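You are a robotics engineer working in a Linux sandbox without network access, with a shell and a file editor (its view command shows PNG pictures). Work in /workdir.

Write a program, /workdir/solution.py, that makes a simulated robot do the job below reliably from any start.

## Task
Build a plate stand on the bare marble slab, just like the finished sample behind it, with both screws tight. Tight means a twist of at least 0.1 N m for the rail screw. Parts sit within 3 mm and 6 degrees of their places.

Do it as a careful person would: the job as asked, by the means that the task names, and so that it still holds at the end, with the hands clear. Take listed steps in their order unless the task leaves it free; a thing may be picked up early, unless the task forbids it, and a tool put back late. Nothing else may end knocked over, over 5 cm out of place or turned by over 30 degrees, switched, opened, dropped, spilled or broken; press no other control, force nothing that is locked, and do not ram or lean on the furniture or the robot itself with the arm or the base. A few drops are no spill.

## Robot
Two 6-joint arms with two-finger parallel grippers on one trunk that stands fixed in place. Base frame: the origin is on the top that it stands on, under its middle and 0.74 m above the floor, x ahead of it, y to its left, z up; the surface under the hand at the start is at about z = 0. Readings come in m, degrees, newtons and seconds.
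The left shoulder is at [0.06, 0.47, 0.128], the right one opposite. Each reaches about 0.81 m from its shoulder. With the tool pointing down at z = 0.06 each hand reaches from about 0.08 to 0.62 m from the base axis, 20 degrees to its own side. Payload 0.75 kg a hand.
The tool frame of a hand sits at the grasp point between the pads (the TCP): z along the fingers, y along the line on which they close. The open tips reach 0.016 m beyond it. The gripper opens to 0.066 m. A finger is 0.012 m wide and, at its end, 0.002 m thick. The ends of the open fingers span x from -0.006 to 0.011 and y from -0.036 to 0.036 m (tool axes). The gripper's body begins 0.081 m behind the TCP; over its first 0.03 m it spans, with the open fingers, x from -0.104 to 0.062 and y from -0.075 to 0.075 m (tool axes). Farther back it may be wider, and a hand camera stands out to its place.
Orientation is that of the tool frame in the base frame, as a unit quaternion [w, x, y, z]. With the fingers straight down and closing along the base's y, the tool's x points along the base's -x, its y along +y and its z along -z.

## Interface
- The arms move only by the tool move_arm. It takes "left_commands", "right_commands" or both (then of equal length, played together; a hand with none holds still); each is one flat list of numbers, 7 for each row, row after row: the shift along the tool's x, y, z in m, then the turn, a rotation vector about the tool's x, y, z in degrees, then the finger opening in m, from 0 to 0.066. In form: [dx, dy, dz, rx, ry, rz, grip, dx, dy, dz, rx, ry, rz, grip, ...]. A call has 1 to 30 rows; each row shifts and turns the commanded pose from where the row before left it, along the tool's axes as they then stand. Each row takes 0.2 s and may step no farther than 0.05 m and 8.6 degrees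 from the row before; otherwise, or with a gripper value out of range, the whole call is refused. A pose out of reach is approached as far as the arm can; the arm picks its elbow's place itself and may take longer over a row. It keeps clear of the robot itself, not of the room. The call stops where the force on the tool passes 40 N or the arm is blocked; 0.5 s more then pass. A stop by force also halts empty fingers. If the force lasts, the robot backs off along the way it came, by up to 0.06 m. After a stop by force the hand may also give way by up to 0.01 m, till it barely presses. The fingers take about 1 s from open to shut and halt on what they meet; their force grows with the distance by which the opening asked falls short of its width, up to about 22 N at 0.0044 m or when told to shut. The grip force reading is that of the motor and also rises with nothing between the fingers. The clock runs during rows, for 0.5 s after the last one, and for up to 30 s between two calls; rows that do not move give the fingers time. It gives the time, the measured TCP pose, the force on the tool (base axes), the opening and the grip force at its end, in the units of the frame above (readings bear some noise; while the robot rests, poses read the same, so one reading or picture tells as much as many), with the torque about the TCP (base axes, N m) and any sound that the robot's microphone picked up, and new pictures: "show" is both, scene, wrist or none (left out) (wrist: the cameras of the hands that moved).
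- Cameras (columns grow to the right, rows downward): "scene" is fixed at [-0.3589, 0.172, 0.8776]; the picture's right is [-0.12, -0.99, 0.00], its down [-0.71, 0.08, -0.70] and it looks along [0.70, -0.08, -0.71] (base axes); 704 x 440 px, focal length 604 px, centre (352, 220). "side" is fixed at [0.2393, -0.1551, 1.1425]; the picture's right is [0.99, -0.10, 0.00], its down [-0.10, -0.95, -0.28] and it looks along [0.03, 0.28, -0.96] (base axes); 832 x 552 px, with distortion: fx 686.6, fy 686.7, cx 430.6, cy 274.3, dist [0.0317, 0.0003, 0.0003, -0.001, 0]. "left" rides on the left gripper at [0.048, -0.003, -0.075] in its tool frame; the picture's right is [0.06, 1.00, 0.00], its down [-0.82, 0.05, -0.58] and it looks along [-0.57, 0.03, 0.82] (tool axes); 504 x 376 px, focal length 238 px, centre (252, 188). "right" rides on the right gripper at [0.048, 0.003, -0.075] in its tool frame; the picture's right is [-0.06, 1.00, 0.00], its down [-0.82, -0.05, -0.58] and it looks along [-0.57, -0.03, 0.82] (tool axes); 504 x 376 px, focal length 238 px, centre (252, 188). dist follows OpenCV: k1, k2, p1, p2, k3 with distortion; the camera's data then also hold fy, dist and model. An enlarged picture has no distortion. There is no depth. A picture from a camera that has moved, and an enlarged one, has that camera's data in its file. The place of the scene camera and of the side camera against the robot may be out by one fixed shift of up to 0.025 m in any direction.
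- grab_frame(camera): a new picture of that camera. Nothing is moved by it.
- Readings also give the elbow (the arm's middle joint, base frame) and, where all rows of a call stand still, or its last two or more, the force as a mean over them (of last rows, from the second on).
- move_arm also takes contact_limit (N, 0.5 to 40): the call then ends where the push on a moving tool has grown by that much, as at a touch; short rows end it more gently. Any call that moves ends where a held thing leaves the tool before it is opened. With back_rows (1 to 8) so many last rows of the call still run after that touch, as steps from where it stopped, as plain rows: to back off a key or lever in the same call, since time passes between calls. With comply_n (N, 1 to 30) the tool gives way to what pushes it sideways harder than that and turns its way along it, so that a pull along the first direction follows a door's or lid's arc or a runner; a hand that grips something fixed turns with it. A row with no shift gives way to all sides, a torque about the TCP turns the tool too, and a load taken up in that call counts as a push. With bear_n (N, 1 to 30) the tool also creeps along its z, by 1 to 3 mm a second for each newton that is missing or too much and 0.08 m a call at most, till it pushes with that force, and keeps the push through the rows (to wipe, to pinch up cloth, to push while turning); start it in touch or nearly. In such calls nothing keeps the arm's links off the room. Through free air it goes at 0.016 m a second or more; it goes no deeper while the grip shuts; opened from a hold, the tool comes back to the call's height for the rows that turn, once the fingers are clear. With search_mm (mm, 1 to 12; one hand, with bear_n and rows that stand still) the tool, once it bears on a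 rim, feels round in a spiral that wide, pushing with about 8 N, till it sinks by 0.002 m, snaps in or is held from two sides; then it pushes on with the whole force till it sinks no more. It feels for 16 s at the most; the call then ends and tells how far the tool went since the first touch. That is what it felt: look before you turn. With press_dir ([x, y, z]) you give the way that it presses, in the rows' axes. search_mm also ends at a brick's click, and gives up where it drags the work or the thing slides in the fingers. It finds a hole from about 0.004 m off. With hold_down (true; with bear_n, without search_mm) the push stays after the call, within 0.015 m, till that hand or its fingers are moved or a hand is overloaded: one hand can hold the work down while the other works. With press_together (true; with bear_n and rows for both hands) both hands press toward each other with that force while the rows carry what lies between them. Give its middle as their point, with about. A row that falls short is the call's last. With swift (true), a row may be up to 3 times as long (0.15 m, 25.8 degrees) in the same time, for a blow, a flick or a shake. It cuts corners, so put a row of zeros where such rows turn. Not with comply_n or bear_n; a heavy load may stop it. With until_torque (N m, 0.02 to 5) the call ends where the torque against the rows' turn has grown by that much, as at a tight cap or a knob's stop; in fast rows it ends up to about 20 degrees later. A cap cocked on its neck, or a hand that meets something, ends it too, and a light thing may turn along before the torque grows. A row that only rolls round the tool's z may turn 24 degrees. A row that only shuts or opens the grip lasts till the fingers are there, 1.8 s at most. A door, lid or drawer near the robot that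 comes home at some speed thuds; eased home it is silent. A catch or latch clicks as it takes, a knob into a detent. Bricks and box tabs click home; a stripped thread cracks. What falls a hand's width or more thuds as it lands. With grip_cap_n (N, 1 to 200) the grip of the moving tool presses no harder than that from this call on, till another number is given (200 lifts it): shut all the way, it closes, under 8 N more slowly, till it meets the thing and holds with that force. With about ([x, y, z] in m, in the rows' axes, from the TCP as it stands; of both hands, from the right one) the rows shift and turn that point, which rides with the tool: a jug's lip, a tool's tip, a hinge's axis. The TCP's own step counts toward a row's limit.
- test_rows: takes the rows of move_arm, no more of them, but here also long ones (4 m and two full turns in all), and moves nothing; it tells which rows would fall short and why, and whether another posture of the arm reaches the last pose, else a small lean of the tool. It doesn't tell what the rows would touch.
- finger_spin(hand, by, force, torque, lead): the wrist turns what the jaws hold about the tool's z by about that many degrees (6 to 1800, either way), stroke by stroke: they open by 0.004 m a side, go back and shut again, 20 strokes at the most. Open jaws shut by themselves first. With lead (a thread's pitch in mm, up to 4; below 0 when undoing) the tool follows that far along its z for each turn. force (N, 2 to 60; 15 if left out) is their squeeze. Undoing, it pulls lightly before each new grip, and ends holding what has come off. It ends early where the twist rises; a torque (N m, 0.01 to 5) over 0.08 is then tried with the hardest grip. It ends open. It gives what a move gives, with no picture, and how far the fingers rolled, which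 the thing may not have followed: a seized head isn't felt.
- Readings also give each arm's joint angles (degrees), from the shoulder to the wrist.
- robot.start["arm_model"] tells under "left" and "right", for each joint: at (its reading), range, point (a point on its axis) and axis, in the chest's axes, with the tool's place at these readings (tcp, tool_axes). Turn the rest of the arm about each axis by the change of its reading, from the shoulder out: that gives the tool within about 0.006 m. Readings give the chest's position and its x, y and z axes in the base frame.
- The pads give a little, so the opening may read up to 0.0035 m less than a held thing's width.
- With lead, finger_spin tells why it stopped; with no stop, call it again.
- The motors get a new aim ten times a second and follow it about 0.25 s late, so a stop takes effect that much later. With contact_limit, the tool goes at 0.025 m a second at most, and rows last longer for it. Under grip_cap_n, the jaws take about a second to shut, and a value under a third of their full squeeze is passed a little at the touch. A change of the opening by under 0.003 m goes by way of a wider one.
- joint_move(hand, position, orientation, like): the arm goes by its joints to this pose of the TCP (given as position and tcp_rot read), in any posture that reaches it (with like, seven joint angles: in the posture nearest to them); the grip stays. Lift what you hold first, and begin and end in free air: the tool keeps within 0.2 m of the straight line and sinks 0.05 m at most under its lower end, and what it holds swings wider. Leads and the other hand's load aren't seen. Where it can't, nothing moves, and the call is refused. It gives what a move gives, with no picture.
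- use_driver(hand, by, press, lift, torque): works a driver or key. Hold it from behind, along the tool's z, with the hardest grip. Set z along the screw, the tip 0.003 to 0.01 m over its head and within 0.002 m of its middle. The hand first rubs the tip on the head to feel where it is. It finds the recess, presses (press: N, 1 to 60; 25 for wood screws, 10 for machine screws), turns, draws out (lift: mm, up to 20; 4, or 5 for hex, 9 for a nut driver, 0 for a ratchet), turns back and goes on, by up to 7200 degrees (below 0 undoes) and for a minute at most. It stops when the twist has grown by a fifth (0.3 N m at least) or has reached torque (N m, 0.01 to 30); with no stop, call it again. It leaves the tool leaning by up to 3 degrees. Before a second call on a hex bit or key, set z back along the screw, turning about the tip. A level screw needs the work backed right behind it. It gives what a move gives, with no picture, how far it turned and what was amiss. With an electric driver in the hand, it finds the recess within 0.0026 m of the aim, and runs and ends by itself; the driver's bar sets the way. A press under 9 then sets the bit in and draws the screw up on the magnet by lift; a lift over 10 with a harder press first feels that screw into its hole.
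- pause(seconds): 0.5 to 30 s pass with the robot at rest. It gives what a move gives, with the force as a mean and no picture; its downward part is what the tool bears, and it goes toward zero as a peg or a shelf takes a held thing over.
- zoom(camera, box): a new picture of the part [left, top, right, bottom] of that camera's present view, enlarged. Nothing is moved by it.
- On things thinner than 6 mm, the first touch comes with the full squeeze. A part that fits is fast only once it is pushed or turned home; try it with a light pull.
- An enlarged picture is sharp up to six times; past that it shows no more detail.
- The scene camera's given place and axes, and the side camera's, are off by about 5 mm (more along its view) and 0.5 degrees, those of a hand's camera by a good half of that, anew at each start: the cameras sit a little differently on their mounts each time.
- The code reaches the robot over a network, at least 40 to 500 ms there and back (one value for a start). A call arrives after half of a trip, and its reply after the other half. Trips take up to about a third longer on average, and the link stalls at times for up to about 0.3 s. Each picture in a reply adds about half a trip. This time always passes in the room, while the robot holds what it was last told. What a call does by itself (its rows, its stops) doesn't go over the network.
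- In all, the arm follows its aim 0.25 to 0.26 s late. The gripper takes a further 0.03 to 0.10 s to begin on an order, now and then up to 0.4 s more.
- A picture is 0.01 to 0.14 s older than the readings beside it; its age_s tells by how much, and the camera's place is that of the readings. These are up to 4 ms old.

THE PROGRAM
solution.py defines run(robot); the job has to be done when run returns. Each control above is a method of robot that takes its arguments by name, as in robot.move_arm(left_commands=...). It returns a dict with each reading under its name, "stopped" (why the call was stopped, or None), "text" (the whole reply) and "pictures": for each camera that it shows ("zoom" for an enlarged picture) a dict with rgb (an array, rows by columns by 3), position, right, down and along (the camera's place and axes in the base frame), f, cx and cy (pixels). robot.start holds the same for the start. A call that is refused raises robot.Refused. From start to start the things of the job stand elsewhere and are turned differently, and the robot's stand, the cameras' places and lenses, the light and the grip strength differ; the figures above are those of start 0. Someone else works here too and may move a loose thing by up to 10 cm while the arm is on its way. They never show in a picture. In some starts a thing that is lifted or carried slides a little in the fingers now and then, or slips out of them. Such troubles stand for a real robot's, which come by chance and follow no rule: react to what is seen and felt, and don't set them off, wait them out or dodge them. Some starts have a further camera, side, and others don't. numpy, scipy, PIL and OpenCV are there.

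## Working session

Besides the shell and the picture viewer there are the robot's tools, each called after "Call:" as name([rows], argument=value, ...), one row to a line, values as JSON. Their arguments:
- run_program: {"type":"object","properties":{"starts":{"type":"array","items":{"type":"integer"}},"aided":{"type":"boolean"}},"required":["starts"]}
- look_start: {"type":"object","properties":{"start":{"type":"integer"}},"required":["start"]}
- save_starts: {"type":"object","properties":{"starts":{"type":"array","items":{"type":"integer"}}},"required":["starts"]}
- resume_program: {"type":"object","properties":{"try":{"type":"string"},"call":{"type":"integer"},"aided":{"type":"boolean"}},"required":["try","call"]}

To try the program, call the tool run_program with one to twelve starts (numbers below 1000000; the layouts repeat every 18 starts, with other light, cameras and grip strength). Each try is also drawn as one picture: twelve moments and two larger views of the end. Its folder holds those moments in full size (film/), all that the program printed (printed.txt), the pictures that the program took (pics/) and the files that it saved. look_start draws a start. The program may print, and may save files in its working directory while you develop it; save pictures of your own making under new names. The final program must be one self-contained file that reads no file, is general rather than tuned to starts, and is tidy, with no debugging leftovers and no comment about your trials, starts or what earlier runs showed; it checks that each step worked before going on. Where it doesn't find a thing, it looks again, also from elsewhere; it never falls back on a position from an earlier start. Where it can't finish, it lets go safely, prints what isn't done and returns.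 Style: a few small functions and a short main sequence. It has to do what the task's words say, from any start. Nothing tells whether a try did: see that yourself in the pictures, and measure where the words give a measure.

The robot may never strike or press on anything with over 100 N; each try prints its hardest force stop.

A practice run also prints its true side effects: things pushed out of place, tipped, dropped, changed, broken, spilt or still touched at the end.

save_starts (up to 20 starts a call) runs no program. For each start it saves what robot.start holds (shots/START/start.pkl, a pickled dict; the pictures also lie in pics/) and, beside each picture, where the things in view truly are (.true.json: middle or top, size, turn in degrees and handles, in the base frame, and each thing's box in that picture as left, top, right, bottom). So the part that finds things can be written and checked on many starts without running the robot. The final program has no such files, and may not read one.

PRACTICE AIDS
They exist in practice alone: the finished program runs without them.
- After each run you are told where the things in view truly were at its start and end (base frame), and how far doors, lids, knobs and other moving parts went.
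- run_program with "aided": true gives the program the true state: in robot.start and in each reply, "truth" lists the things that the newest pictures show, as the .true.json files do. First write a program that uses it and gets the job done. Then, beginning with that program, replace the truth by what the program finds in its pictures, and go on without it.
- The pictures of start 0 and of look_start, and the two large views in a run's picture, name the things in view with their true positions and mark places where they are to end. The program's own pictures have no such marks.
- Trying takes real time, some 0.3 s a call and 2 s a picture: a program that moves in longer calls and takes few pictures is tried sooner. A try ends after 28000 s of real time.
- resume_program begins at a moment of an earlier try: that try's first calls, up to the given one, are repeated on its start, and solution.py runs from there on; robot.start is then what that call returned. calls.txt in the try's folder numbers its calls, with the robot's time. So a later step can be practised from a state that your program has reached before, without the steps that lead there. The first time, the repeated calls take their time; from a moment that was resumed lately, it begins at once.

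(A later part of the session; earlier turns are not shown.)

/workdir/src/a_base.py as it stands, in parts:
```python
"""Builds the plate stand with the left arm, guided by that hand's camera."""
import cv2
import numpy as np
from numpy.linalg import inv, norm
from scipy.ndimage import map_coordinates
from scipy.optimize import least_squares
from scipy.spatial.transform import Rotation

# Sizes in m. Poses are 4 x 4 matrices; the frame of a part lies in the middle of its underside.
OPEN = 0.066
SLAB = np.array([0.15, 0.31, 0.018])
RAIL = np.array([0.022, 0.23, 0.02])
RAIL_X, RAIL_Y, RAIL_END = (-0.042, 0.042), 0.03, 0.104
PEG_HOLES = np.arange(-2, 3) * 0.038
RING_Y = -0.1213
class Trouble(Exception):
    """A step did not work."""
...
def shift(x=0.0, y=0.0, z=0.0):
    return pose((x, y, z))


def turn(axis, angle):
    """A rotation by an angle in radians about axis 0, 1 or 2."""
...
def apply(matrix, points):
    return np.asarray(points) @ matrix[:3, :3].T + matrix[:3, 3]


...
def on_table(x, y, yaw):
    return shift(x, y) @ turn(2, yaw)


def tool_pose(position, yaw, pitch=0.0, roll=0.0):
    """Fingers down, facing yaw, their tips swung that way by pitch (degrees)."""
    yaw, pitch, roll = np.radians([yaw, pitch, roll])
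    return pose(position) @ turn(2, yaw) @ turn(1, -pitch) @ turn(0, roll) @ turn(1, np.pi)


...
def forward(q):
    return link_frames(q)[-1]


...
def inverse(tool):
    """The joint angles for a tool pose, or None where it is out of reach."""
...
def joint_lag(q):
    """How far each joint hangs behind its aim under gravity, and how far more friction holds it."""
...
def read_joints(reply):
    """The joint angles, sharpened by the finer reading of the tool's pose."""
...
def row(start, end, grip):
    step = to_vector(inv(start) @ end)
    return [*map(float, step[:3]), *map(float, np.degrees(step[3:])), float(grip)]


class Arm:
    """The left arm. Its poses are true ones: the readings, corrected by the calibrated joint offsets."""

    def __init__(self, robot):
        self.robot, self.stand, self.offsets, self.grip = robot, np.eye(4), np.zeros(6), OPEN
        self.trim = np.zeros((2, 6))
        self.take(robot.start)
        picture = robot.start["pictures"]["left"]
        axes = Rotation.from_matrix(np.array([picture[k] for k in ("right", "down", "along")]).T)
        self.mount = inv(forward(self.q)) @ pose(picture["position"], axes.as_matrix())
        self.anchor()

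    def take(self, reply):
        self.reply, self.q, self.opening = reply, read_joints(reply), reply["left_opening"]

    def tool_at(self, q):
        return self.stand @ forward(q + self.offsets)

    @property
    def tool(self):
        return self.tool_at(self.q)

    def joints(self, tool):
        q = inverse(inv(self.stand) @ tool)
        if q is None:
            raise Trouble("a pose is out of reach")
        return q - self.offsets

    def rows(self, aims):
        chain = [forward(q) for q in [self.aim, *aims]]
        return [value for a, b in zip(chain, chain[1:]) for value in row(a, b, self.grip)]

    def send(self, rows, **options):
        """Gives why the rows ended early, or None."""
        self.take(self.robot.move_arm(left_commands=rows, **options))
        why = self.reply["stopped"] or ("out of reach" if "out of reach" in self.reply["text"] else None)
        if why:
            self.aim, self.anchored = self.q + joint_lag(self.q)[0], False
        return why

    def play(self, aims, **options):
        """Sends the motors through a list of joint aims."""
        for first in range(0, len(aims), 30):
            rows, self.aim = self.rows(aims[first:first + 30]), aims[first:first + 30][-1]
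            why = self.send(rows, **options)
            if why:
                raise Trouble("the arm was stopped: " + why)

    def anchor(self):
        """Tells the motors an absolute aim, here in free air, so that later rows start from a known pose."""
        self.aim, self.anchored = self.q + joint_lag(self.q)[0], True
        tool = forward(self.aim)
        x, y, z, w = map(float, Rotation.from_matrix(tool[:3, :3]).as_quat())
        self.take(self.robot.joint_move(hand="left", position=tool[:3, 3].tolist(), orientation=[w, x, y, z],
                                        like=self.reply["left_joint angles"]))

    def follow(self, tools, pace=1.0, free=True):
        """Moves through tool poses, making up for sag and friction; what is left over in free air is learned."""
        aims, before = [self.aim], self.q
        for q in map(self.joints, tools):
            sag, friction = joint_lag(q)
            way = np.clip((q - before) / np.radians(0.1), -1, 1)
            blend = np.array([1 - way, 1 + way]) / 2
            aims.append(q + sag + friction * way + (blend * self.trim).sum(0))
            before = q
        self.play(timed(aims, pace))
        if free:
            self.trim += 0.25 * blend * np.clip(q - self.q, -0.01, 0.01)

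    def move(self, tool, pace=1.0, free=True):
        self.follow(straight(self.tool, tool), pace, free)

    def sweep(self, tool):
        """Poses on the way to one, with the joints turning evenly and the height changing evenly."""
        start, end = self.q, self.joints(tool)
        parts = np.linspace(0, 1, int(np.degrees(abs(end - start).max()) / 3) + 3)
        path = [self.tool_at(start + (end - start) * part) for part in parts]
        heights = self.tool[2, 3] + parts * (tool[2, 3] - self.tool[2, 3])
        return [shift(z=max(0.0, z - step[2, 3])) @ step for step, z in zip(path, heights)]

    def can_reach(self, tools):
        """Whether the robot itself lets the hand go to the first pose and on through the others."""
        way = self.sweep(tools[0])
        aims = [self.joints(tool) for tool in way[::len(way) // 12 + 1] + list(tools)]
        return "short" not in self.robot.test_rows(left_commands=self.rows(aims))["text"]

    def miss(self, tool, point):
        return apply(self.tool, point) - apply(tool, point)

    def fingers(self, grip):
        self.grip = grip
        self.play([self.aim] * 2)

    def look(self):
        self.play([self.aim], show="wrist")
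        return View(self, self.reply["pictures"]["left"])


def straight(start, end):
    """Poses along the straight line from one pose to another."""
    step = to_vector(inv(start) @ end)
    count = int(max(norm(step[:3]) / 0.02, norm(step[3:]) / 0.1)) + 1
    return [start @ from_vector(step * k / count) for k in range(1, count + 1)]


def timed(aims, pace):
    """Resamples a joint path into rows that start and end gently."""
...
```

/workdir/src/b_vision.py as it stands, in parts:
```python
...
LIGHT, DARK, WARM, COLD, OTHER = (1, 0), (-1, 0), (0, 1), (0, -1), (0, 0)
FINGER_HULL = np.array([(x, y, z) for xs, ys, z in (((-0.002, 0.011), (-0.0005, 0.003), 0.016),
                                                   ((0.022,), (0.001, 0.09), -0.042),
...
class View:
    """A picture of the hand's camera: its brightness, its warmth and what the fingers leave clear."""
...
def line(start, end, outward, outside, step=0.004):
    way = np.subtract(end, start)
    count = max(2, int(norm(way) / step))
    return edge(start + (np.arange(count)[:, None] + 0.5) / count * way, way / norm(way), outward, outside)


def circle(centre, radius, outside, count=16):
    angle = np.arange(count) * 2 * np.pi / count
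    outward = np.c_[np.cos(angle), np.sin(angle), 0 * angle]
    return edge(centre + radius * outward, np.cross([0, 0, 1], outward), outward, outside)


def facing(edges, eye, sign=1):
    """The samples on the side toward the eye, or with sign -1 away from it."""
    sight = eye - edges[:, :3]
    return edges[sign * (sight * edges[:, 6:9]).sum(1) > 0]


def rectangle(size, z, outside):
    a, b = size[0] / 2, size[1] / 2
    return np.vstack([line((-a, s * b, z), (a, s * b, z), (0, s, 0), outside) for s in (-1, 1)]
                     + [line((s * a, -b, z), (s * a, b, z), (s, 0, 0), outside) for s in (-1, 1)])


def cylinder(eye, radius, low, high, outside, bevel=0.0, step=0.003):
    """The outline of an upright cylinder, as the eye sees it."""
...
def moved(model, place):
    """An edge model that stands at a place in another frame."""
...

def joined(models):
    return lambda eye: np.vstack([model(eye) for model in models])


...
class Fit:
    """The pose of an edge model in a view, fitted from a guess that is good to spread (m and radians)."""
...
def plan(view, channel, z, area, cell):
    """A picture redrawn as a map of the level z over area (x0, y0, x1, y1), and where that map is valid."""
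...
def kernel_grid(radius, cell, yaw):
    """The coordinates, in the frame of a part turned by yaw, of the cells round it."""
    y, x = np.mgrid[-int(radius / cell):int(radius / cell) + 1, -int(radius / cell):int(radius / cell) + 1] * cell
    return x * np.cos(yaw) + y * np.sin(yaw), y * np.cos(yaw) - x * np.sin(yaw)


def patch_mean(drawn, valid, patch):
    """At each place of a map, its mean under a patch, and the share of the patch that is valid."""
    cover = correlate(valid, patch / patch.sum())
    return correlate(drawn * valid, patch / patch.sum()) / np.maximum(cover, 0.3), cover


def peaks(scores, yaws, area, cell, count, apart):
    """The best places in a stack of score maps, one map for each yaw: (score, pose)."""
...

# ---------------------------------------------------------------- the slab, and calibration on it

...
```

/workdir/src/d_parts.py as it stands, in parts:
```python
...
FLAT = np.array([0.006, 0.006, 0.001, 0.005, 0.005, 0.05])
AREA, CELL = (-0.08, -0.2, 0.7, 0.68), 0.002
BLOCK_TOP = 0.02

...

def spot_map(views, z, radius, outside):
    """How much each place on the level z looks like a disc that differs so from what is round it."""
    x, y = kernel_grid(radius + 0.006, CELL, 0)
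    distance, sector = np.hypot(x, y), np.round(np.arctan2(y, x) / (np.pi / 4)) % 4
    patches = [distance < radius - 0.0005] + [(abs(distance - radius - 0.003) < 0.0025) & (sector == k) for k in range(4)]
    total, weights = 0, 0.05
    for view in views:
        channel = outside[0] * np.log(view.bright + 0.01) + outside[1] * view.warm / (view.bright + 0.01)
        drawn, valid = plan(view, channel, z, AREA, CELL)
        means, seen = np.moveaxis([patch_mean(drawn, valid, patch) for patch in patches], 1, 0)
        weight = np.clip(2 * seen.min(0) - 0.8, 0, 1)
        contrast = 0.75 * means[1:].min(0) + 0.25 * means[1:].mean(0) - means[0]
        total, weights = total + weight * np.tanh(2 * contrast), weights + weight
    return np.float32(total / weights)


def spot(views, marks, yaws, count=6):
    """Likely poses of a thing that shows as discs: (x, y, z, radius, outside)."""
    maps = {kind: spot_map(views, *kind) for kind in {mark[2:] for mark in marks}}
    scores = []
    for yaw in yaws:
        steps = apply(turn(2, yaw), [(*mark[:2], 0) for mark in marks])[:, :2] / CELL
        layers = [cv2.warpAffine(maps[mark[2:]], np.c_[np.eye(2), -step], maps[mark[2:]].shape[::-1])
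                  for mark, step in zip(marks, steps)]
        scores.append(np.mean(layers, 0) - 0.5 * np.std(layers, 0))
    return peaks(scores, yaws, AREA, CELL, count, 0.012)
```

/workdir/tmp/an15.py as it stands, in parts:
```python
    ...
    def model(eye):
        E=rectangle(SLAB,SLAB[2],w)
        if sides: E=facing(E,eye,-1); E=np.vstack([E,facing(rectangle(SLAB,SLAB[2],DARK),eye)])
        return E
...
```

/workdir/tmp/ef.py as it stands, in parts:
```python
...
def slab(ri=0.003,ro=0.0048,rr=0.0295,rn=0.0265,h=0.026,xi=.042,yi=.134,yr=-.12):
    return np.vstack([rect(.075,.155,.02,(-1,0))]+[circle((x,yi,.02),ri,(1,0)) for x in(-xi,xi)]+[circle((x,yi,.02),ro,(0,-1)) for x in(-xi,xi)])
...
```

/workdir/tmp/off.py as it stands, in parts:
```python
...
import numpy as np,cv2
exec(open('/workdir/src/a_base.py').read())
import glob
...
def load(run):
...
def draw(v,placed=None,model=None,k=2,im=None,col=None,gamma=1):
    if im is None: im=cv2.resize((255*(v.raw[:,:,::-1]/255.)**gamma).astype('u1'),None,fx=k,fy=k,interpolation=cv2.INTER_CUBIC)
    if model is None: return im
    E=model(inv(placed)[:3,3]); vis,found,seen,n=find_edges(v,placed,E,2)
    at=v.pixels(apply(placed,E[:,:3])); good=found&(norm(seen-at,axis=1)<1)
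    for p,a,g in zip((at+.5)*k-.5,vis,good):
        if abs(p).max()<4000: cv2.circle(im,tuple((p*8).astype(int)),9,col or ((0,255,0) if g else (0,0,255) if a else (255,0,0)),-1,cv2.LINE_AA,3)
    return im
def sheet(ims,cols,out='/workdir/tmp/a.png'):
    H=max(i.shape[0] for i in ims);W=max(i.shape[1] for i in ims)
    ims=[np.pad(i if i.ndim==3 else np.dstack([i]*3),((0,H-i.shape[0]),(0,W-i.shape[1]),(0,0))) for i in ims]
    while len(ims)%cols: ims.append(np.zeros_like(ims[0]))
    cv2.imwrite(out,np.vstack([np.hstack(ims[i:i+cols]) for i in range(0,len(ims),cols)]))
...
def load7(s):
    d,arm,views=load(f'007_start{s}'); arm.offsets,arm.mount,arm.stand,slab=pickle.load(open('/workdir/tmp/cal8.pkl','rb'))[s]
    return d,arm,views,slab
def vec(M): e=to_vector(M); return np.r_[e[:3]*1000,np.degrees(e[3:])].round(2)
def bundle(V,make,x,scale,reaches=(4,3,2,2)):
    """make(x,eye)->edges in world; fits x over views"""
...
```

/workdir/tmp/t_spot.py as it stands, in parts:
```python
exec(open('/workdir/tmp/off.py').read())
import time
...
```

```bash
cd /workdir; mkdir -p old; cp -r src old/src1; python3 - <<'E'
import re
s=open('src/a_base.py').read()
s=s.replace('''import cv2
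import numpy as np
from numpy.linalg import inv, norm
from scipy.ndimage import map_coordinates
from scipy.optimize import least_squares
from scipy.spatial.transform import Rotation
''','''from types import SimpleNamespace

import cv2
import numpy as np
from numpy.linalg import inv, norm
from scipy.ndimage import map_coordinates
from scipy.optimize import least_squares
from scipy.spatial import cKDTree
from scipy.spatial.transform import Rotation
''')
s=s.replace('''OPEN = 0.066
''','''OPEN, PAD, TIP = 0.066, 0.004, 0.016
''')
a=s.index('class Arm:'); b=s.index('def straight(')
s=s[:a]+'''class Arm:
    """The left arm. Its poses are true ones: the readings, corrected by the calibrated joint offsets."""

    def __init__(self, robot):
        self.robot, self.stand, self.offsets, self.grip = robot, np.eye(4), np.zeros(6), OPEN
        self.trim = np.zeros((2, 6))
        self.take(robot.start)
        picture = robot.start["pictures"]["left"]
        axes = Rotation.from_matrix(np.array([picture[k] for k in ("right", "down", "along")]).T)
        self.mount = inv(forward(self.q)) @ pose(picture["position"], axes.as_matrix())
        self.anchor()

    def take(self, reply):
        self.reply, self.q, self.opening = reply, read_joints(reply), reply["left_opening"]

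    def tool_at(self, q):
        return self.stand @ forward(q + self.offsets)

    @property
    def pose(self):
        return self.tool_at(self.q)

    def joints(self, tool):
        q = inverse(inv(self.stand) @ tool)
        if q is None:
            raise Trouble("a pose is out of reach")
        return q - self.offsets

    def rows(self, aims):
        chain = [forward(q) for q in [self.aim, *aims]]
        return [value for a, b in zip(chain, chain[1:]) for value in row(a, b, self.grip)]

    def send(self, rows, **options):
        """Gives why the rows ended early, or None."""
        self.take(self.robot.move_arm(left_commands=rows, **options))
        why = self.reply["stopped"] or ("out of reach" if "out of reach" in self.reply["text"] else None)
        if why:
            self.aim, self.anchored = self.q + joint_lag(self.q)[0], False
        return why

    def play(self, aims, **options):
        """Sends the motors through a list of joint aims."""
        for first in range(0, len(aims), 30):
            rows, self.aim = self.rows(aims[first:first + 30]), aims[first:first + 30][-1]
            why = self.send(rows, **options)
            if why:
                raise Trouble("the arm was stopped: " + why)

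    def anchor(self):
        """Tells the motors an absolute aim, here in free air, so that later rows start from a known pose."""
        self.aim, self.anchored = self.q + joint_lag(self.q)[0], True
        tool = forward(self.aim)
        x, y, z, w = map(float, Rotation.from_matrix(tool[:3, :3]).as_quat())
        self.take(self.robot.joint_move(hand="left", position=tool[:3, 3].tolist(), orientation=[w, x, y, z],
                                        like=self.reply["left_joint angles"]))

    def follow(self, tools, pace=1.0, free=True):
        """Moves through tool poses, making up for sag and friction; what is left over in free air is learned."""
        aims, before = [self.aim], self.q
        for q in map(self.joints, tools):
            sag, friction = joint_lag(q)
            way = np.clip((q - before) / np.radians(0.1), -1, 1)
            blend = np.array([1 - way, 1 + way]) / 2
            aims.append(q + sag + friction * way + (blend * self.trim).sum(0))
            before = q
        self.play(timed(aims, pace))
        if free and self.anchored:
            self.trim += 0.25 * blend * np.clip(q - self.q, -0.01, 0.01)

    def move(self, tool, pace=1.0, free=True):
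        self.follow(straight(self.pose, tool), pace, free)

    def sweep(self, start, end):
        """Poses on the way from one to another, with the joints turning evenly."""
        start, end = self.joints(start), self.joints(end)
        return [self.tool_at(q) for q in np.linspace(start, end, int(np.degrees(abs(end - start).max()) / 3) + 3)]

    def can_reach(self, tools):
        """Whether the robot's own body lets the hand go to the first pose and on through the others."""
        way = self.sweep(self.pose, tools[0])
        aims = [self.joints(tool) for tool in way[1::len(way) // 12 + 1] + list(tools)]
        return "every row is in reach" in self.robot.test_rows(left_commands=self.rows(aims))["text"]

    def roll(self, angle, step, x=0.0, **options):
        """Rolls the hand clockwise by an angle (degrees), round a line that lies x off its axis."""
        count = int(abs(angle) / step) + 1
        self.aim = inverse(forward(self.aim) @ shift(x) @ turn(2, np.radians(angle)) @ shift(-x))
        if x:
            options["about"] = [x, 0, 0]
        return self.send([0, 0, 0, 0, 0, float(angle / count), self.grip] * count, **options)

    def miss(self, tool, point):
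        return apply(self.pose, point) - apply(tool, point)

    def fingers(self, grip):
        self.grip = grip
        self.play([self.aim] * 2)

    def look(self):
        self.play([self.aim], show="wrist")
        return View(self, self.reply["pictures"]["left"])


'''+s[b:]
open('src/a_base.py','w').write(s)

v=open('src/b_vision.py').read()
a=v.index('# ---------------------------------------------------------------- the slab, and calibration on it')
rest=v[a:]
v=v[:a]+'''def spot_map(views, z, radius, outside):
    """How much each place on the level z looks like a disc that differs so from what is round it."""
    x, y = kernel_grid(radius + 0.006, CELL, 0)
    distance, sector = np.hypot(x, y), np.round(np.arctan2(y, x) / (np.pi / 4)) % 4
    around = abs(distance - radius - 0.003) < 0.0025
    patches = [distance < radius - 0.0005] + [around & (sector == k) for k in range(4)]
    total, weights = 0, 0.05
    for view in views:
        channel = outside[0] * np.log(view.bright + 0.01) + outside[1] * view.warm / (view.bright + 0.01)
        drawn, valid = plan(view, channel, z, AREA, CELL)
        means, seen = np.moveaxis([patch_mean(drawn, valid, patch) for patch in patches], 1, 0)
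        weight = np.clip(2 * seen.min(0) - 0.8, 0, 1)
        contrast = 0.75 * means[1:].min(0) + 0.25 * means[1:].mean(0) - means[0]
        total, weights = total + weight * np.tanh(2 * contrast), weights + weight
    return np.float32(total / weights)


def spot(views, marks, yaws, count=6):
    """Likely poses of a thing that shows as discs: (x, y, z, radius, outside)."""
    maps = {kind: spot_map(views, *kind) for kind in {mark[2:] for mark in marks}}
    scores = []
    for yaw in yaws:
        steps = apply(turn(2, yaw), [(*mark[:2], 0) for mark in marks])[:, :2] / CELL
        layers = [cv2.warpAffine(maps[mark[2:]], np.c_[np.eye(2), -step], maps[mark[2:]].shape[::-1])
                  for mark, step in zip(marks, steps)]
        scores.append(np.mean(layers, 0) - 0.5 * np.std(layers, 0))
    return peaks(scores, yaws, AREA, CELL, count, 0.012)


'''
v=v.replace('''FINGER_HULL =''','''AREA, CELL = (-0.08, -0.2, 0.7, 0.68), 0.002
FINGER_HULL =''',1)
open('src/b_vision.py','w').write(v)
open('old/rest.py','w').write(rest)
E
rm src/c_survey.py src/d_parts.py
cat > src/c_things.py <<'E'
# ---------------------------------------------------------------- things

TABLE = SimpleNamespace(pose=np.eye(4))
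ALL_ROUND = np.radians(np.arange(-180, 180, 15))


def cloud(low, high, step=0.005):
    """Points that fill a box."""
    sides = [np.linspace(a, b, int((b - a) / step) + 2) for a, b in zip(low, high)]
    return np.stack(np.meshgrid(*sides), -1).reshape(-1, 3)


def solid(size, step=0.005):
    return cloud(np.multiply(size, (-0.5, -0.5, 0)), np.multiply(size, (0.5, 0.5, 1)), step)


def post(radius, height):
    rim = circle((0, 0, 0), radius, OTHER, int(radius / 0.001) + 3)[:, :3]
    return np.vstack([rim + (0, 0, z) for z in np.linspace(0, height, int(height / 0.005) + 2)])


def grip_at(point, pitch, depth=0.0):
    """A pose of the tool in a part's frame, facing its -y, that has the point between the pads."""
    return tool_pose(point, -90, pitch) @ shift(-PAD, 0, -depth)


class Thing:
    """Something to be seen and kept clear of. Its seat is its pose on its base: a thing, the arm or the table."""
    base = seat = None

    @property
    def pose(self):
        return self.base.pose @ self.seat

    def settle(self, base, place):
        self.base, self.seat = base, inv(base.pose) @ place


class Slab(Thing):
    name, points = "slab", solid(SLAB, 0.01)

    def __init__(self):
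        self.parts = []

    def edges(self, eye):
        brass, shapes = (0.5, -1), [rectangle(SLAB, SLAB[2], DARK)]
        taken = [part.home[:2, 3].tolist() for part in self.parts if part.base is self]
        if [0, RING_Y] not in taken:
            shapes += [facing(circle((0, RING_Y, z), radius, np.multiply(brass, way), 32), eye, way * side)
                       for radius, way in ((0.029, 1), (0.026, -1)) for z, side in ((SLAB[2], 1), (0.025, -1))]
        shapes += [circle((x, RAIL_Y + RAIL_END, SLAB[2]), 0.0052, (1, -0.5))
                   for x in RAIL_X if [x, RAIL_Y] not in taken]
        return np.vstack(shapes + [moved(part.edges, part.seat)(eye) for part in self.parts if part.base is self])


class Block(Thing):
    """The block that the pegs and screws stand in at first."""
    name, top, points = "block", 0.02, solid((0.09, 0.25, 0.02), 0.01)
    yaws = np.radians(np.arange(0, 360, 2))

    def __init__(self):
        self.slots = []

    def stock(self, part, x, y):
        part.base, part.seat = self, shift(x, y, 0.006)
        self.slots.append((part, part.seat))
        return part

    @property
    def marks(self):
        return [(*slot[:2, 3], part.length + slot[2, 3] - 0.001, part.radius, part.top) if part.base is self
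                else (*slot[:2, 3], self.top, part.shank, LIGHT) for part, slot in self.slots]

    def edges(self, eye):
        return np.vstack([above(moved(part.edges, slot)(eye), self.top) if part.base is self
                          else circle((*slot[:2, 3], self.top), part.shank + 0.0003, LIGHT)
                          for part, slot in self.slots])


class Part(Thing):
    """A part of the stand. It has its home on a support, whose top it meets at the height entry over that home."""
    spins = turns = ALL_ROUND
    entry, tap, press = 0.0, 0.005, 0.002

    def __init__(self, support, home):
        self.support, self.home = support, home
        support.parts.append(self)


class Beaker(Part):
    name, width, gap, entry, tap = "beaker", 0.0487, OPEN, 0.008, 0.006
    points, stage, yaws = post(0.025, 0.085), shift(-0.02, -0.03, 0.07) @ turn(2, 0.5), [0]
    grips = [grip_at((0, 0, z), pitch) for z, pitch in ((0.05, 32), (0.05, 42), (0.06, 20))]
    marks = [(0, 0, z, 0.025, WARM) for z in (0.085, 0.04, 0.001)]

    def edges(self, eye):
        rim = circle((0, 0, 0.085), 0.025, DARK, 40)
        return np.vstack([cylinder(eye, 0.0249, 0, 0.0855, (0.5, 1), 0.0015), facing(rim, eye),
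                          circle((0, 0, 0.085), 0.0218, LIGHT, 40)])


class Rail(Part):
    name, width, gap, entry, tap = "rail", 0.0216, 0.036, 0.014, 0.007
    points, stage = solid(RAIL), shift(0, RAIL_Y, 0.075)
    spins, turns, yaws = (0, np.pi), (0,), np.radians(np.arange(0, 180, 2))
    grips = [grip_at((0, y, 0.021 + abs(pitch) / 15000), pitch)
             for y in (0, 0.02, -0.02, 0.04, -0.04) for pitch in (12, 0, 25, -12, 40)]
    holes = [(y, 0.00515) for y in PEG_HOLES] + [(y, 0.0033) for y in (-RAIL_END, RAIL_END)]
    marks = [(0, y, RAIL[2], radius, LIGHT) for y, radius in holes]

    def __init__(self, support, home):
        super().__init__(support, home)
        self.parts = []

    def edges(self, eye):
        taken = [part.home[1, 3] for part in self.parts if part.base is self]
        return np.vstack([rectangle(RAIL, RAIL[2], COLD)]
                         + [circle((0, y, RAIL[2]), radius, WARM) for y, radius in self.holes if y not in taken])


class Screw(Part):
    name, width, gap, entry, tap = "screw", 0.0098, 0.022, 0.022, 0.004
    length, radius, shank, top = 0.032, 0.0055, 0.003, WARM
    points, stage, turns = post(0.0055, 0.032), None, (0,)
    grips = [grip_at((0, 0, 0.03), pitch, 0.012) for pitch in (0, 15, -15, 30)]

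    def edges(self, eye):
        return np.vstack([cylinder(eye, self.shank, 0, 0.024, WARM, 0.0006, 0.0015),
                          cylinder(eye, self.radius, 0.028, self.length, WARM, 0.0008, 0.001)])


class Peg(Part):
    name, width, gap, entry = "peg", 0.0086, 0.024, 0.015
    radius, shank, top = 0.005, 0.005, DARK
    stage = shift(0, 0.09, 0.068)

    def __init__(self, support, home, length):
        super().__init__(support, home)
        self.length, self.points = length, post(self.radius, length)
        self.grips = [grip_at((0, 0, length - 0.015), pitch) for pitch in (25, 12, 0, 35, -15)]

    def edges(self, eye):
        return cylinder(eye, self.radius, 0, self.length, OTHER, 0.002)


E
python3 - <<'E'
v=open('/workdir/src/b_vision.py').read()
v=v.replace('''def joined(models):
    return lambda eye: np.vstack([model(eye) for model in models])
''','''def above(edges, z):
    return edges[edges[:, 2] > z + 0.001]
''')
open('/workdir/src/b_vision.py','w').write(v)
E
python3 - <<'E'
import pickle,sys
sys.path.insert(0,'/workdir')
d=pickle.load(open('/workdir/runs/019_start0/log.pkl','rb'))
for i,(n,k,r) in enumerate(d['log']):
    if r.get('pictures'): print(i+1,n,list(r['pictures']),r.get('left_position'),r.get('left_opening'))
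print(d['log'][3][2]['text'])
E
```

```text
3 move_arm ['left'] [0.3947, 0.1293, 0.178] 0.0496
6 move_arm ['left'] [0.4638, 0.1459, 0.1508] 0.0655
11 move_arm ['left'] [0.4863, 0.1208, 0.1511] 0.0487
13 move_arm ['left'] [0.3247, -0.0923, 0.1381] 0.0487
27 move_arm ['left'] [0.3472, -0.1306, 0.0788] 0.0487
30 move_arm ['left'] [0.3337, -0.1006, 0.1725] 0.0657
34 move_arm ['left'] [0.2434, 0.4169, 0.143] 0.0244
41 move_arm ['left'] [0.3489, -0.0552, 0.1589] 0.0086
42 zoom ['zoom'] None None
49 move_arm ['left'] [0.3909, -0.0562, 0.114] 0.0088
52 move_arm ['left'] [0.3845, -0.0448, 0.1663] 0.0237
56 move_arm ['left'] [0.252, 0.3801, 0.1439] 0.0237
63 move_arm ['left'] [0.3499, -0.019, 0.1572] 0.0084
64 zoom ['zoom'] None None
71 move_arm ['left'] [0.3925, -0.0189, 0.1129] 0.0088
74 move_arm ['left'] [0.3891, -0.0073, 0.1657] 0.0237
78 move_arm ['left'] [0.2626, 0.3445, 0.1449] 0.0237
85 move_arm ['left'] [0.3489, 0.0201, 0.1575] 0.0084
86 zoom ['zoom'] None None
99 move_arm ['left'] [0.3928, 0.0202, 0.1288] 0.0084
102 move_arm ['left'] [0.3877, 0.0357, 0.1802] 0.0244
106 move_arm ['left'] [0.1942, 0.4038, 0.1044] 0.0244
113 move_arm ['left'] [0.2988, -0.0386, 0.163] 0.0086
114 zoom ['zoom'] None None
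127 move_arm ['left'] [0.3081, -0.0572, 0.1231] 0.0086
130 move_arm ['left'] [0.3049, -0.0486, 0.199] 0.0235
134 move_arm ['left'] [0.2068, 0.3709, 0.1206] 0.0235
141 move_arm ['left'] [0.2991, 0.0008, 0.1453] 0.0088
142 zoom ['zoom'] None None
155 move_arm ['left'] [0.3068, -0.0151, 0.1021] 0.0088
158 move_arm ['left'] [0.3001, -0.0025, 0.1688] 0.0237
162 move_arm ['left'] [0.2156, 0.3358, 0.1129] 0.0237
169 move_arm ['left'] [0.296, 0.0473, 0.1301] 0.0086
170 zoom ['zoom'] None None
183 move_arm ['left'] [0.3055, 0.0267, 0.0963] 0.0086
186 move_arm ['left'] [0.3021, 0.0425, 0.1554] 0.0237
clock: 568.7
left_position: [0.4885, 0.122, 0.1917]
left_tcp_rot: [0.256, 0.41, 0.872, -0.074]
left_ft_force: [9.2, -6.6, 1.5]
left_wrist_torque: [0.18, 0.12, -0.03]
left_opening: 0.0655
left_gripper_force: 0.0
left_joint angles: [38.6, 18.4, 0.0, 77.6, 1.7, 53.2, -12.5]
left_elbow: [0.178, 0.376, 0.394]
right_position: [0.395, -0.4705, 0.203]
right_tcp_rot: [-0.007, 0.001, 1.0, -0.003]
right_ft_force: [-0.3, 0.4, -0.3]
right_wrist_torque: [-0.01, 0.01, 0.02]
right_opening: 0.0659
right_gripper_force: 0.1
right_joint angles: [0.1, -3.8, 0.0, 99.3, -0.3, 85.4, 0.2]
right_elbow: [0.0991, -0.4699, 0.4312]
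left joints allow a turn about the tool's z of: [160.0, -180.0]
chest position: [0.0001, 0.0001, 0.1279]
chest axes: [[1.0, 0.0, 0.0], [0.0, 1.0, 0.0], [0.0, 0.0, 1.0]]
```

```bash
cd /workdir; cat > tmp/an20.py <<'E'
exec(open('/workdir/tmp/off.py').read())
d,arm,views=load('019_start0'); slab=np.array(d['slab']); W=slab@shift(-.35)
V={v.i:v for v in views}
S=Slab(); B=Block(); R=Rail(S,np.eye(4))
longs=[B.stock(Peg(R,np.eye(4),.105),.024,k*.036) for k in (2,1,0,-1,-2)]
shorts=[B.stock(Peg(R,np.eye(4),.065),-.024,k*.036) for k in (2,1,0,-1,-2)]
scr=[B.stock(Screw(R,np.eye(4)),x,-.112) for x in (-.024,.024)]
for s in scr: s.base=None
g=W@on_table(.239,.339,np.radians(14))
ims=[]
for i,p in zip((34,56,78,106,134,162),longs[:3]+shorts[:3]):
    v=V[i]; f=Fit(v,B.edges,g,[.006,.006,.001,.005,.005,.05],(8,5,3,2,2)); print(i,f.count,round(f.share,2),vec(inv(g)@f.pose))
    f2=Fit(v,lambda e:above(p.edges(e),.014),f.pose@p.seat,[.002,.002,.001,.02,.02,.001],(4,2,2)); print('   own',f2.count,round(f2.share,2),vec(inv(f.pose@p.seat)@f2.pose))
    im=draw(v,f.placed,B.edges,k=1.5,gamma=.8)
    E=lambda e:rectangle((.09,.25),.02,OTHER)
    ims.append(draw(v,f.placed@shift(0,-.011),E,k=1.5,im=im,col=(255,255,0)))
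    p.base=None
sheet([ims[0],ims[2],ims[3],ims[5]],2)
E
python3 tmp/an20.py
```

```text
34 328 0.67 [-0.95  1.06  0.45 -0.    0.08 -0.46]
   own 63 0.89 [ 0.12 -0.52 -0.   -0.31 -0.09 -0.  ]
56 281 0.68 [-1.8   1.1   0.38 -0.07  0.08  0.02]
   own 63 0.91 [ 0.03 -0.21  0.2  -0.21 -0.02 -0.  ]
78 229 0.65 [-1.58  1.3   0.41 -0.09 -0.05  0.11]
   own 61 0.88 [ 0.01  0.28  0.33 -0.03 -0.01 -0.  ]
106 183 0.64 [-2.35  0.86  0.35 -0.04 -0.09  0.1 ]
   own 42 0.93 [ 0.01 -0.02  0.    0.02 -0.01 -0.  ]
134 165 0.69 [-2.78  0.95  0.29 -0.01 -0.1   0.5 ]
   own 39 0.87 [-0.06 -0.2  -0.06 -0.16  0.08  0.  ]
162 134 0.68 [-4.19  1.89  0.4   0.09  0.03  1.13]
   own 40 0.89 [-0.14  0.02  0.21 -0.04  0.15 -0.  ]
```

View /workdir/tmp/a.png

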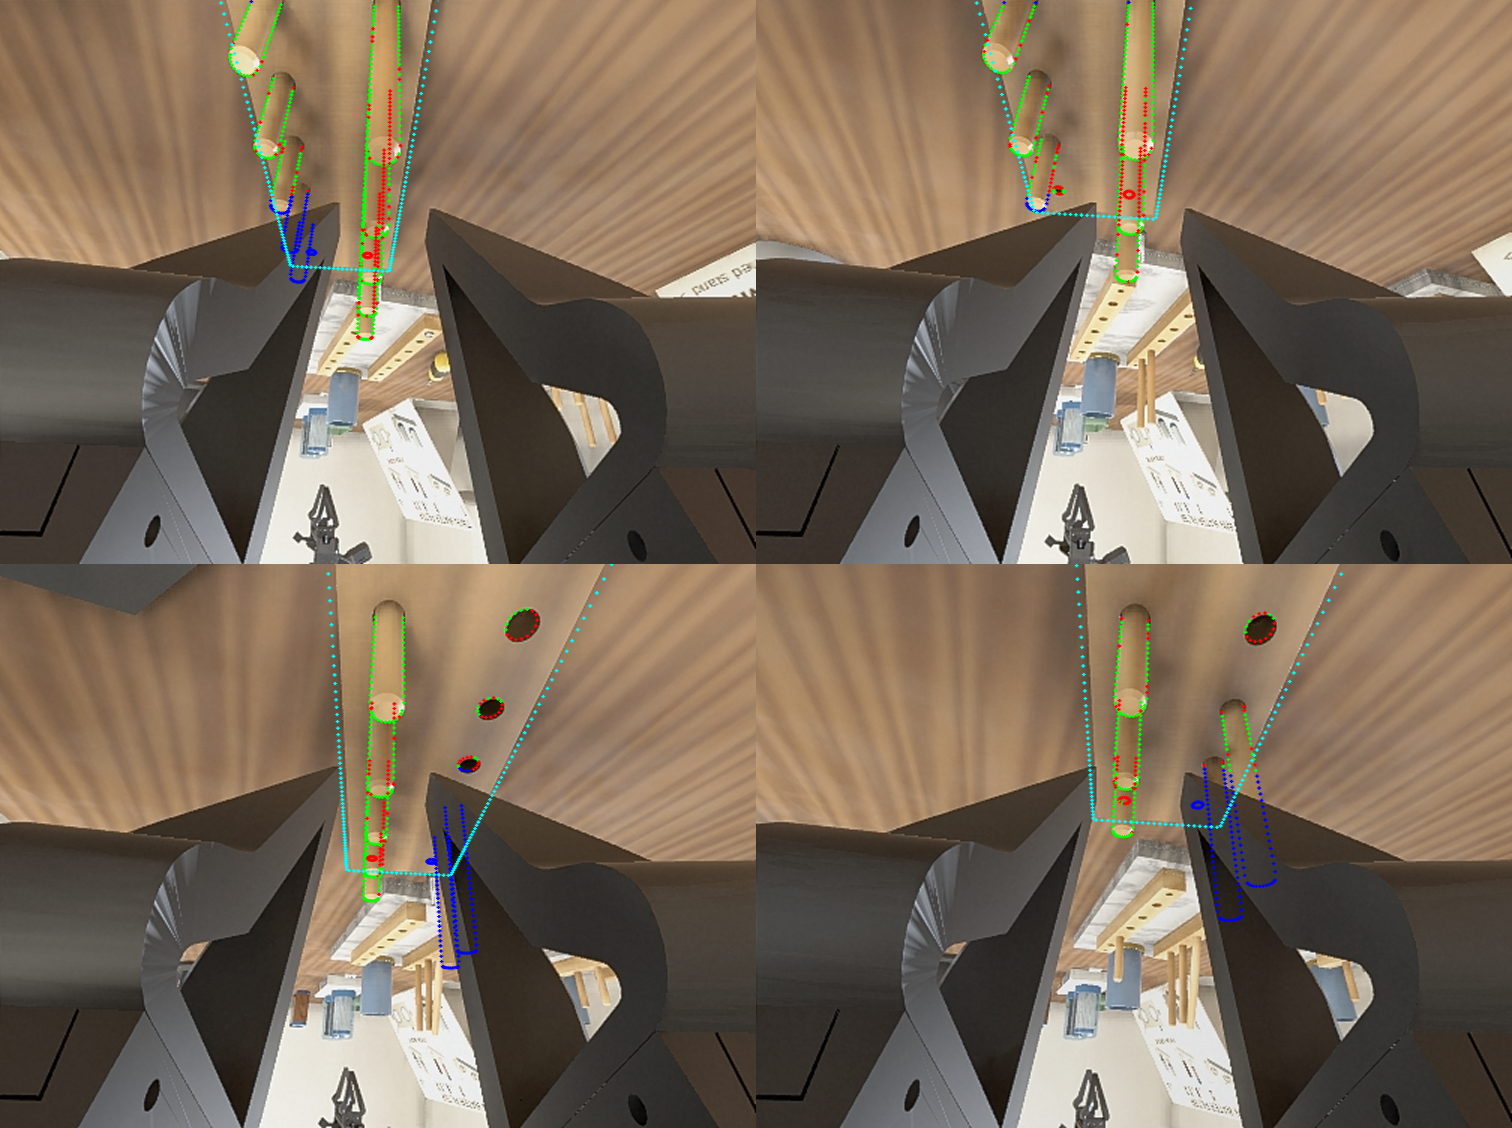

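```bash
cd /workdir; cat >> tmp/an20.py <<'E'
for p in longs+shorts: p.base=B
for p in longs[:3]: p.base=None
v=V[106]; f=Fit(v,B.edges,g,[.006,.006,.001,.005,.005,.05],(8,5,3,2,2)); P=f.pose
mk=lambda x,eye: moved(lambda e:np.vstack([circle((.024,k*.036,x[0]),x[1],LIGHT,24) for k in (0,1,2)]),P)(eye)
print(bundle([v],mk,[.022,.0055],[.001,.001])[0]*1000)
ims=[]
for s in (0,9,13,16):
    d,arm,views,slab=load7(s)
    tot=0;w=0
    for v in views[9:13]:
        class A: pass
        C=v.camera; v2=A(); v2.camera=inv(slab)@C; v2.f=v.f; v2.centre=v.centre; v2.clear=v.clear
        L=[plan(v2,v.raw[:,:,c],.02,(-.35,-.25,.45,.55),.002) for c in (2,1,0)]
        ww=L[0][1][...,None]; tot=tot+np.dstack([l[0] for l in L])*ww; w=w+ww
    im=(tot/np.maximum(w,1)).astype('u1')
    for x in np.arange(-.3,.45,.1): cv2.line(im,(int((x+.35)/.002),0),(int((x+.35)/.002),400),(0,255,0),1)
    for y in np.arange(-.2,.55,.1): cv2.line(im,(0,int((y+.25)/.002)),(400,int((y+.25)/.002)),(0,255,0),1)
    ims.append(im[::-1])
sheet(ims,4)
E
python3 tmp/an20.py | tail -1
```

```text
[21.36  5.75]
```

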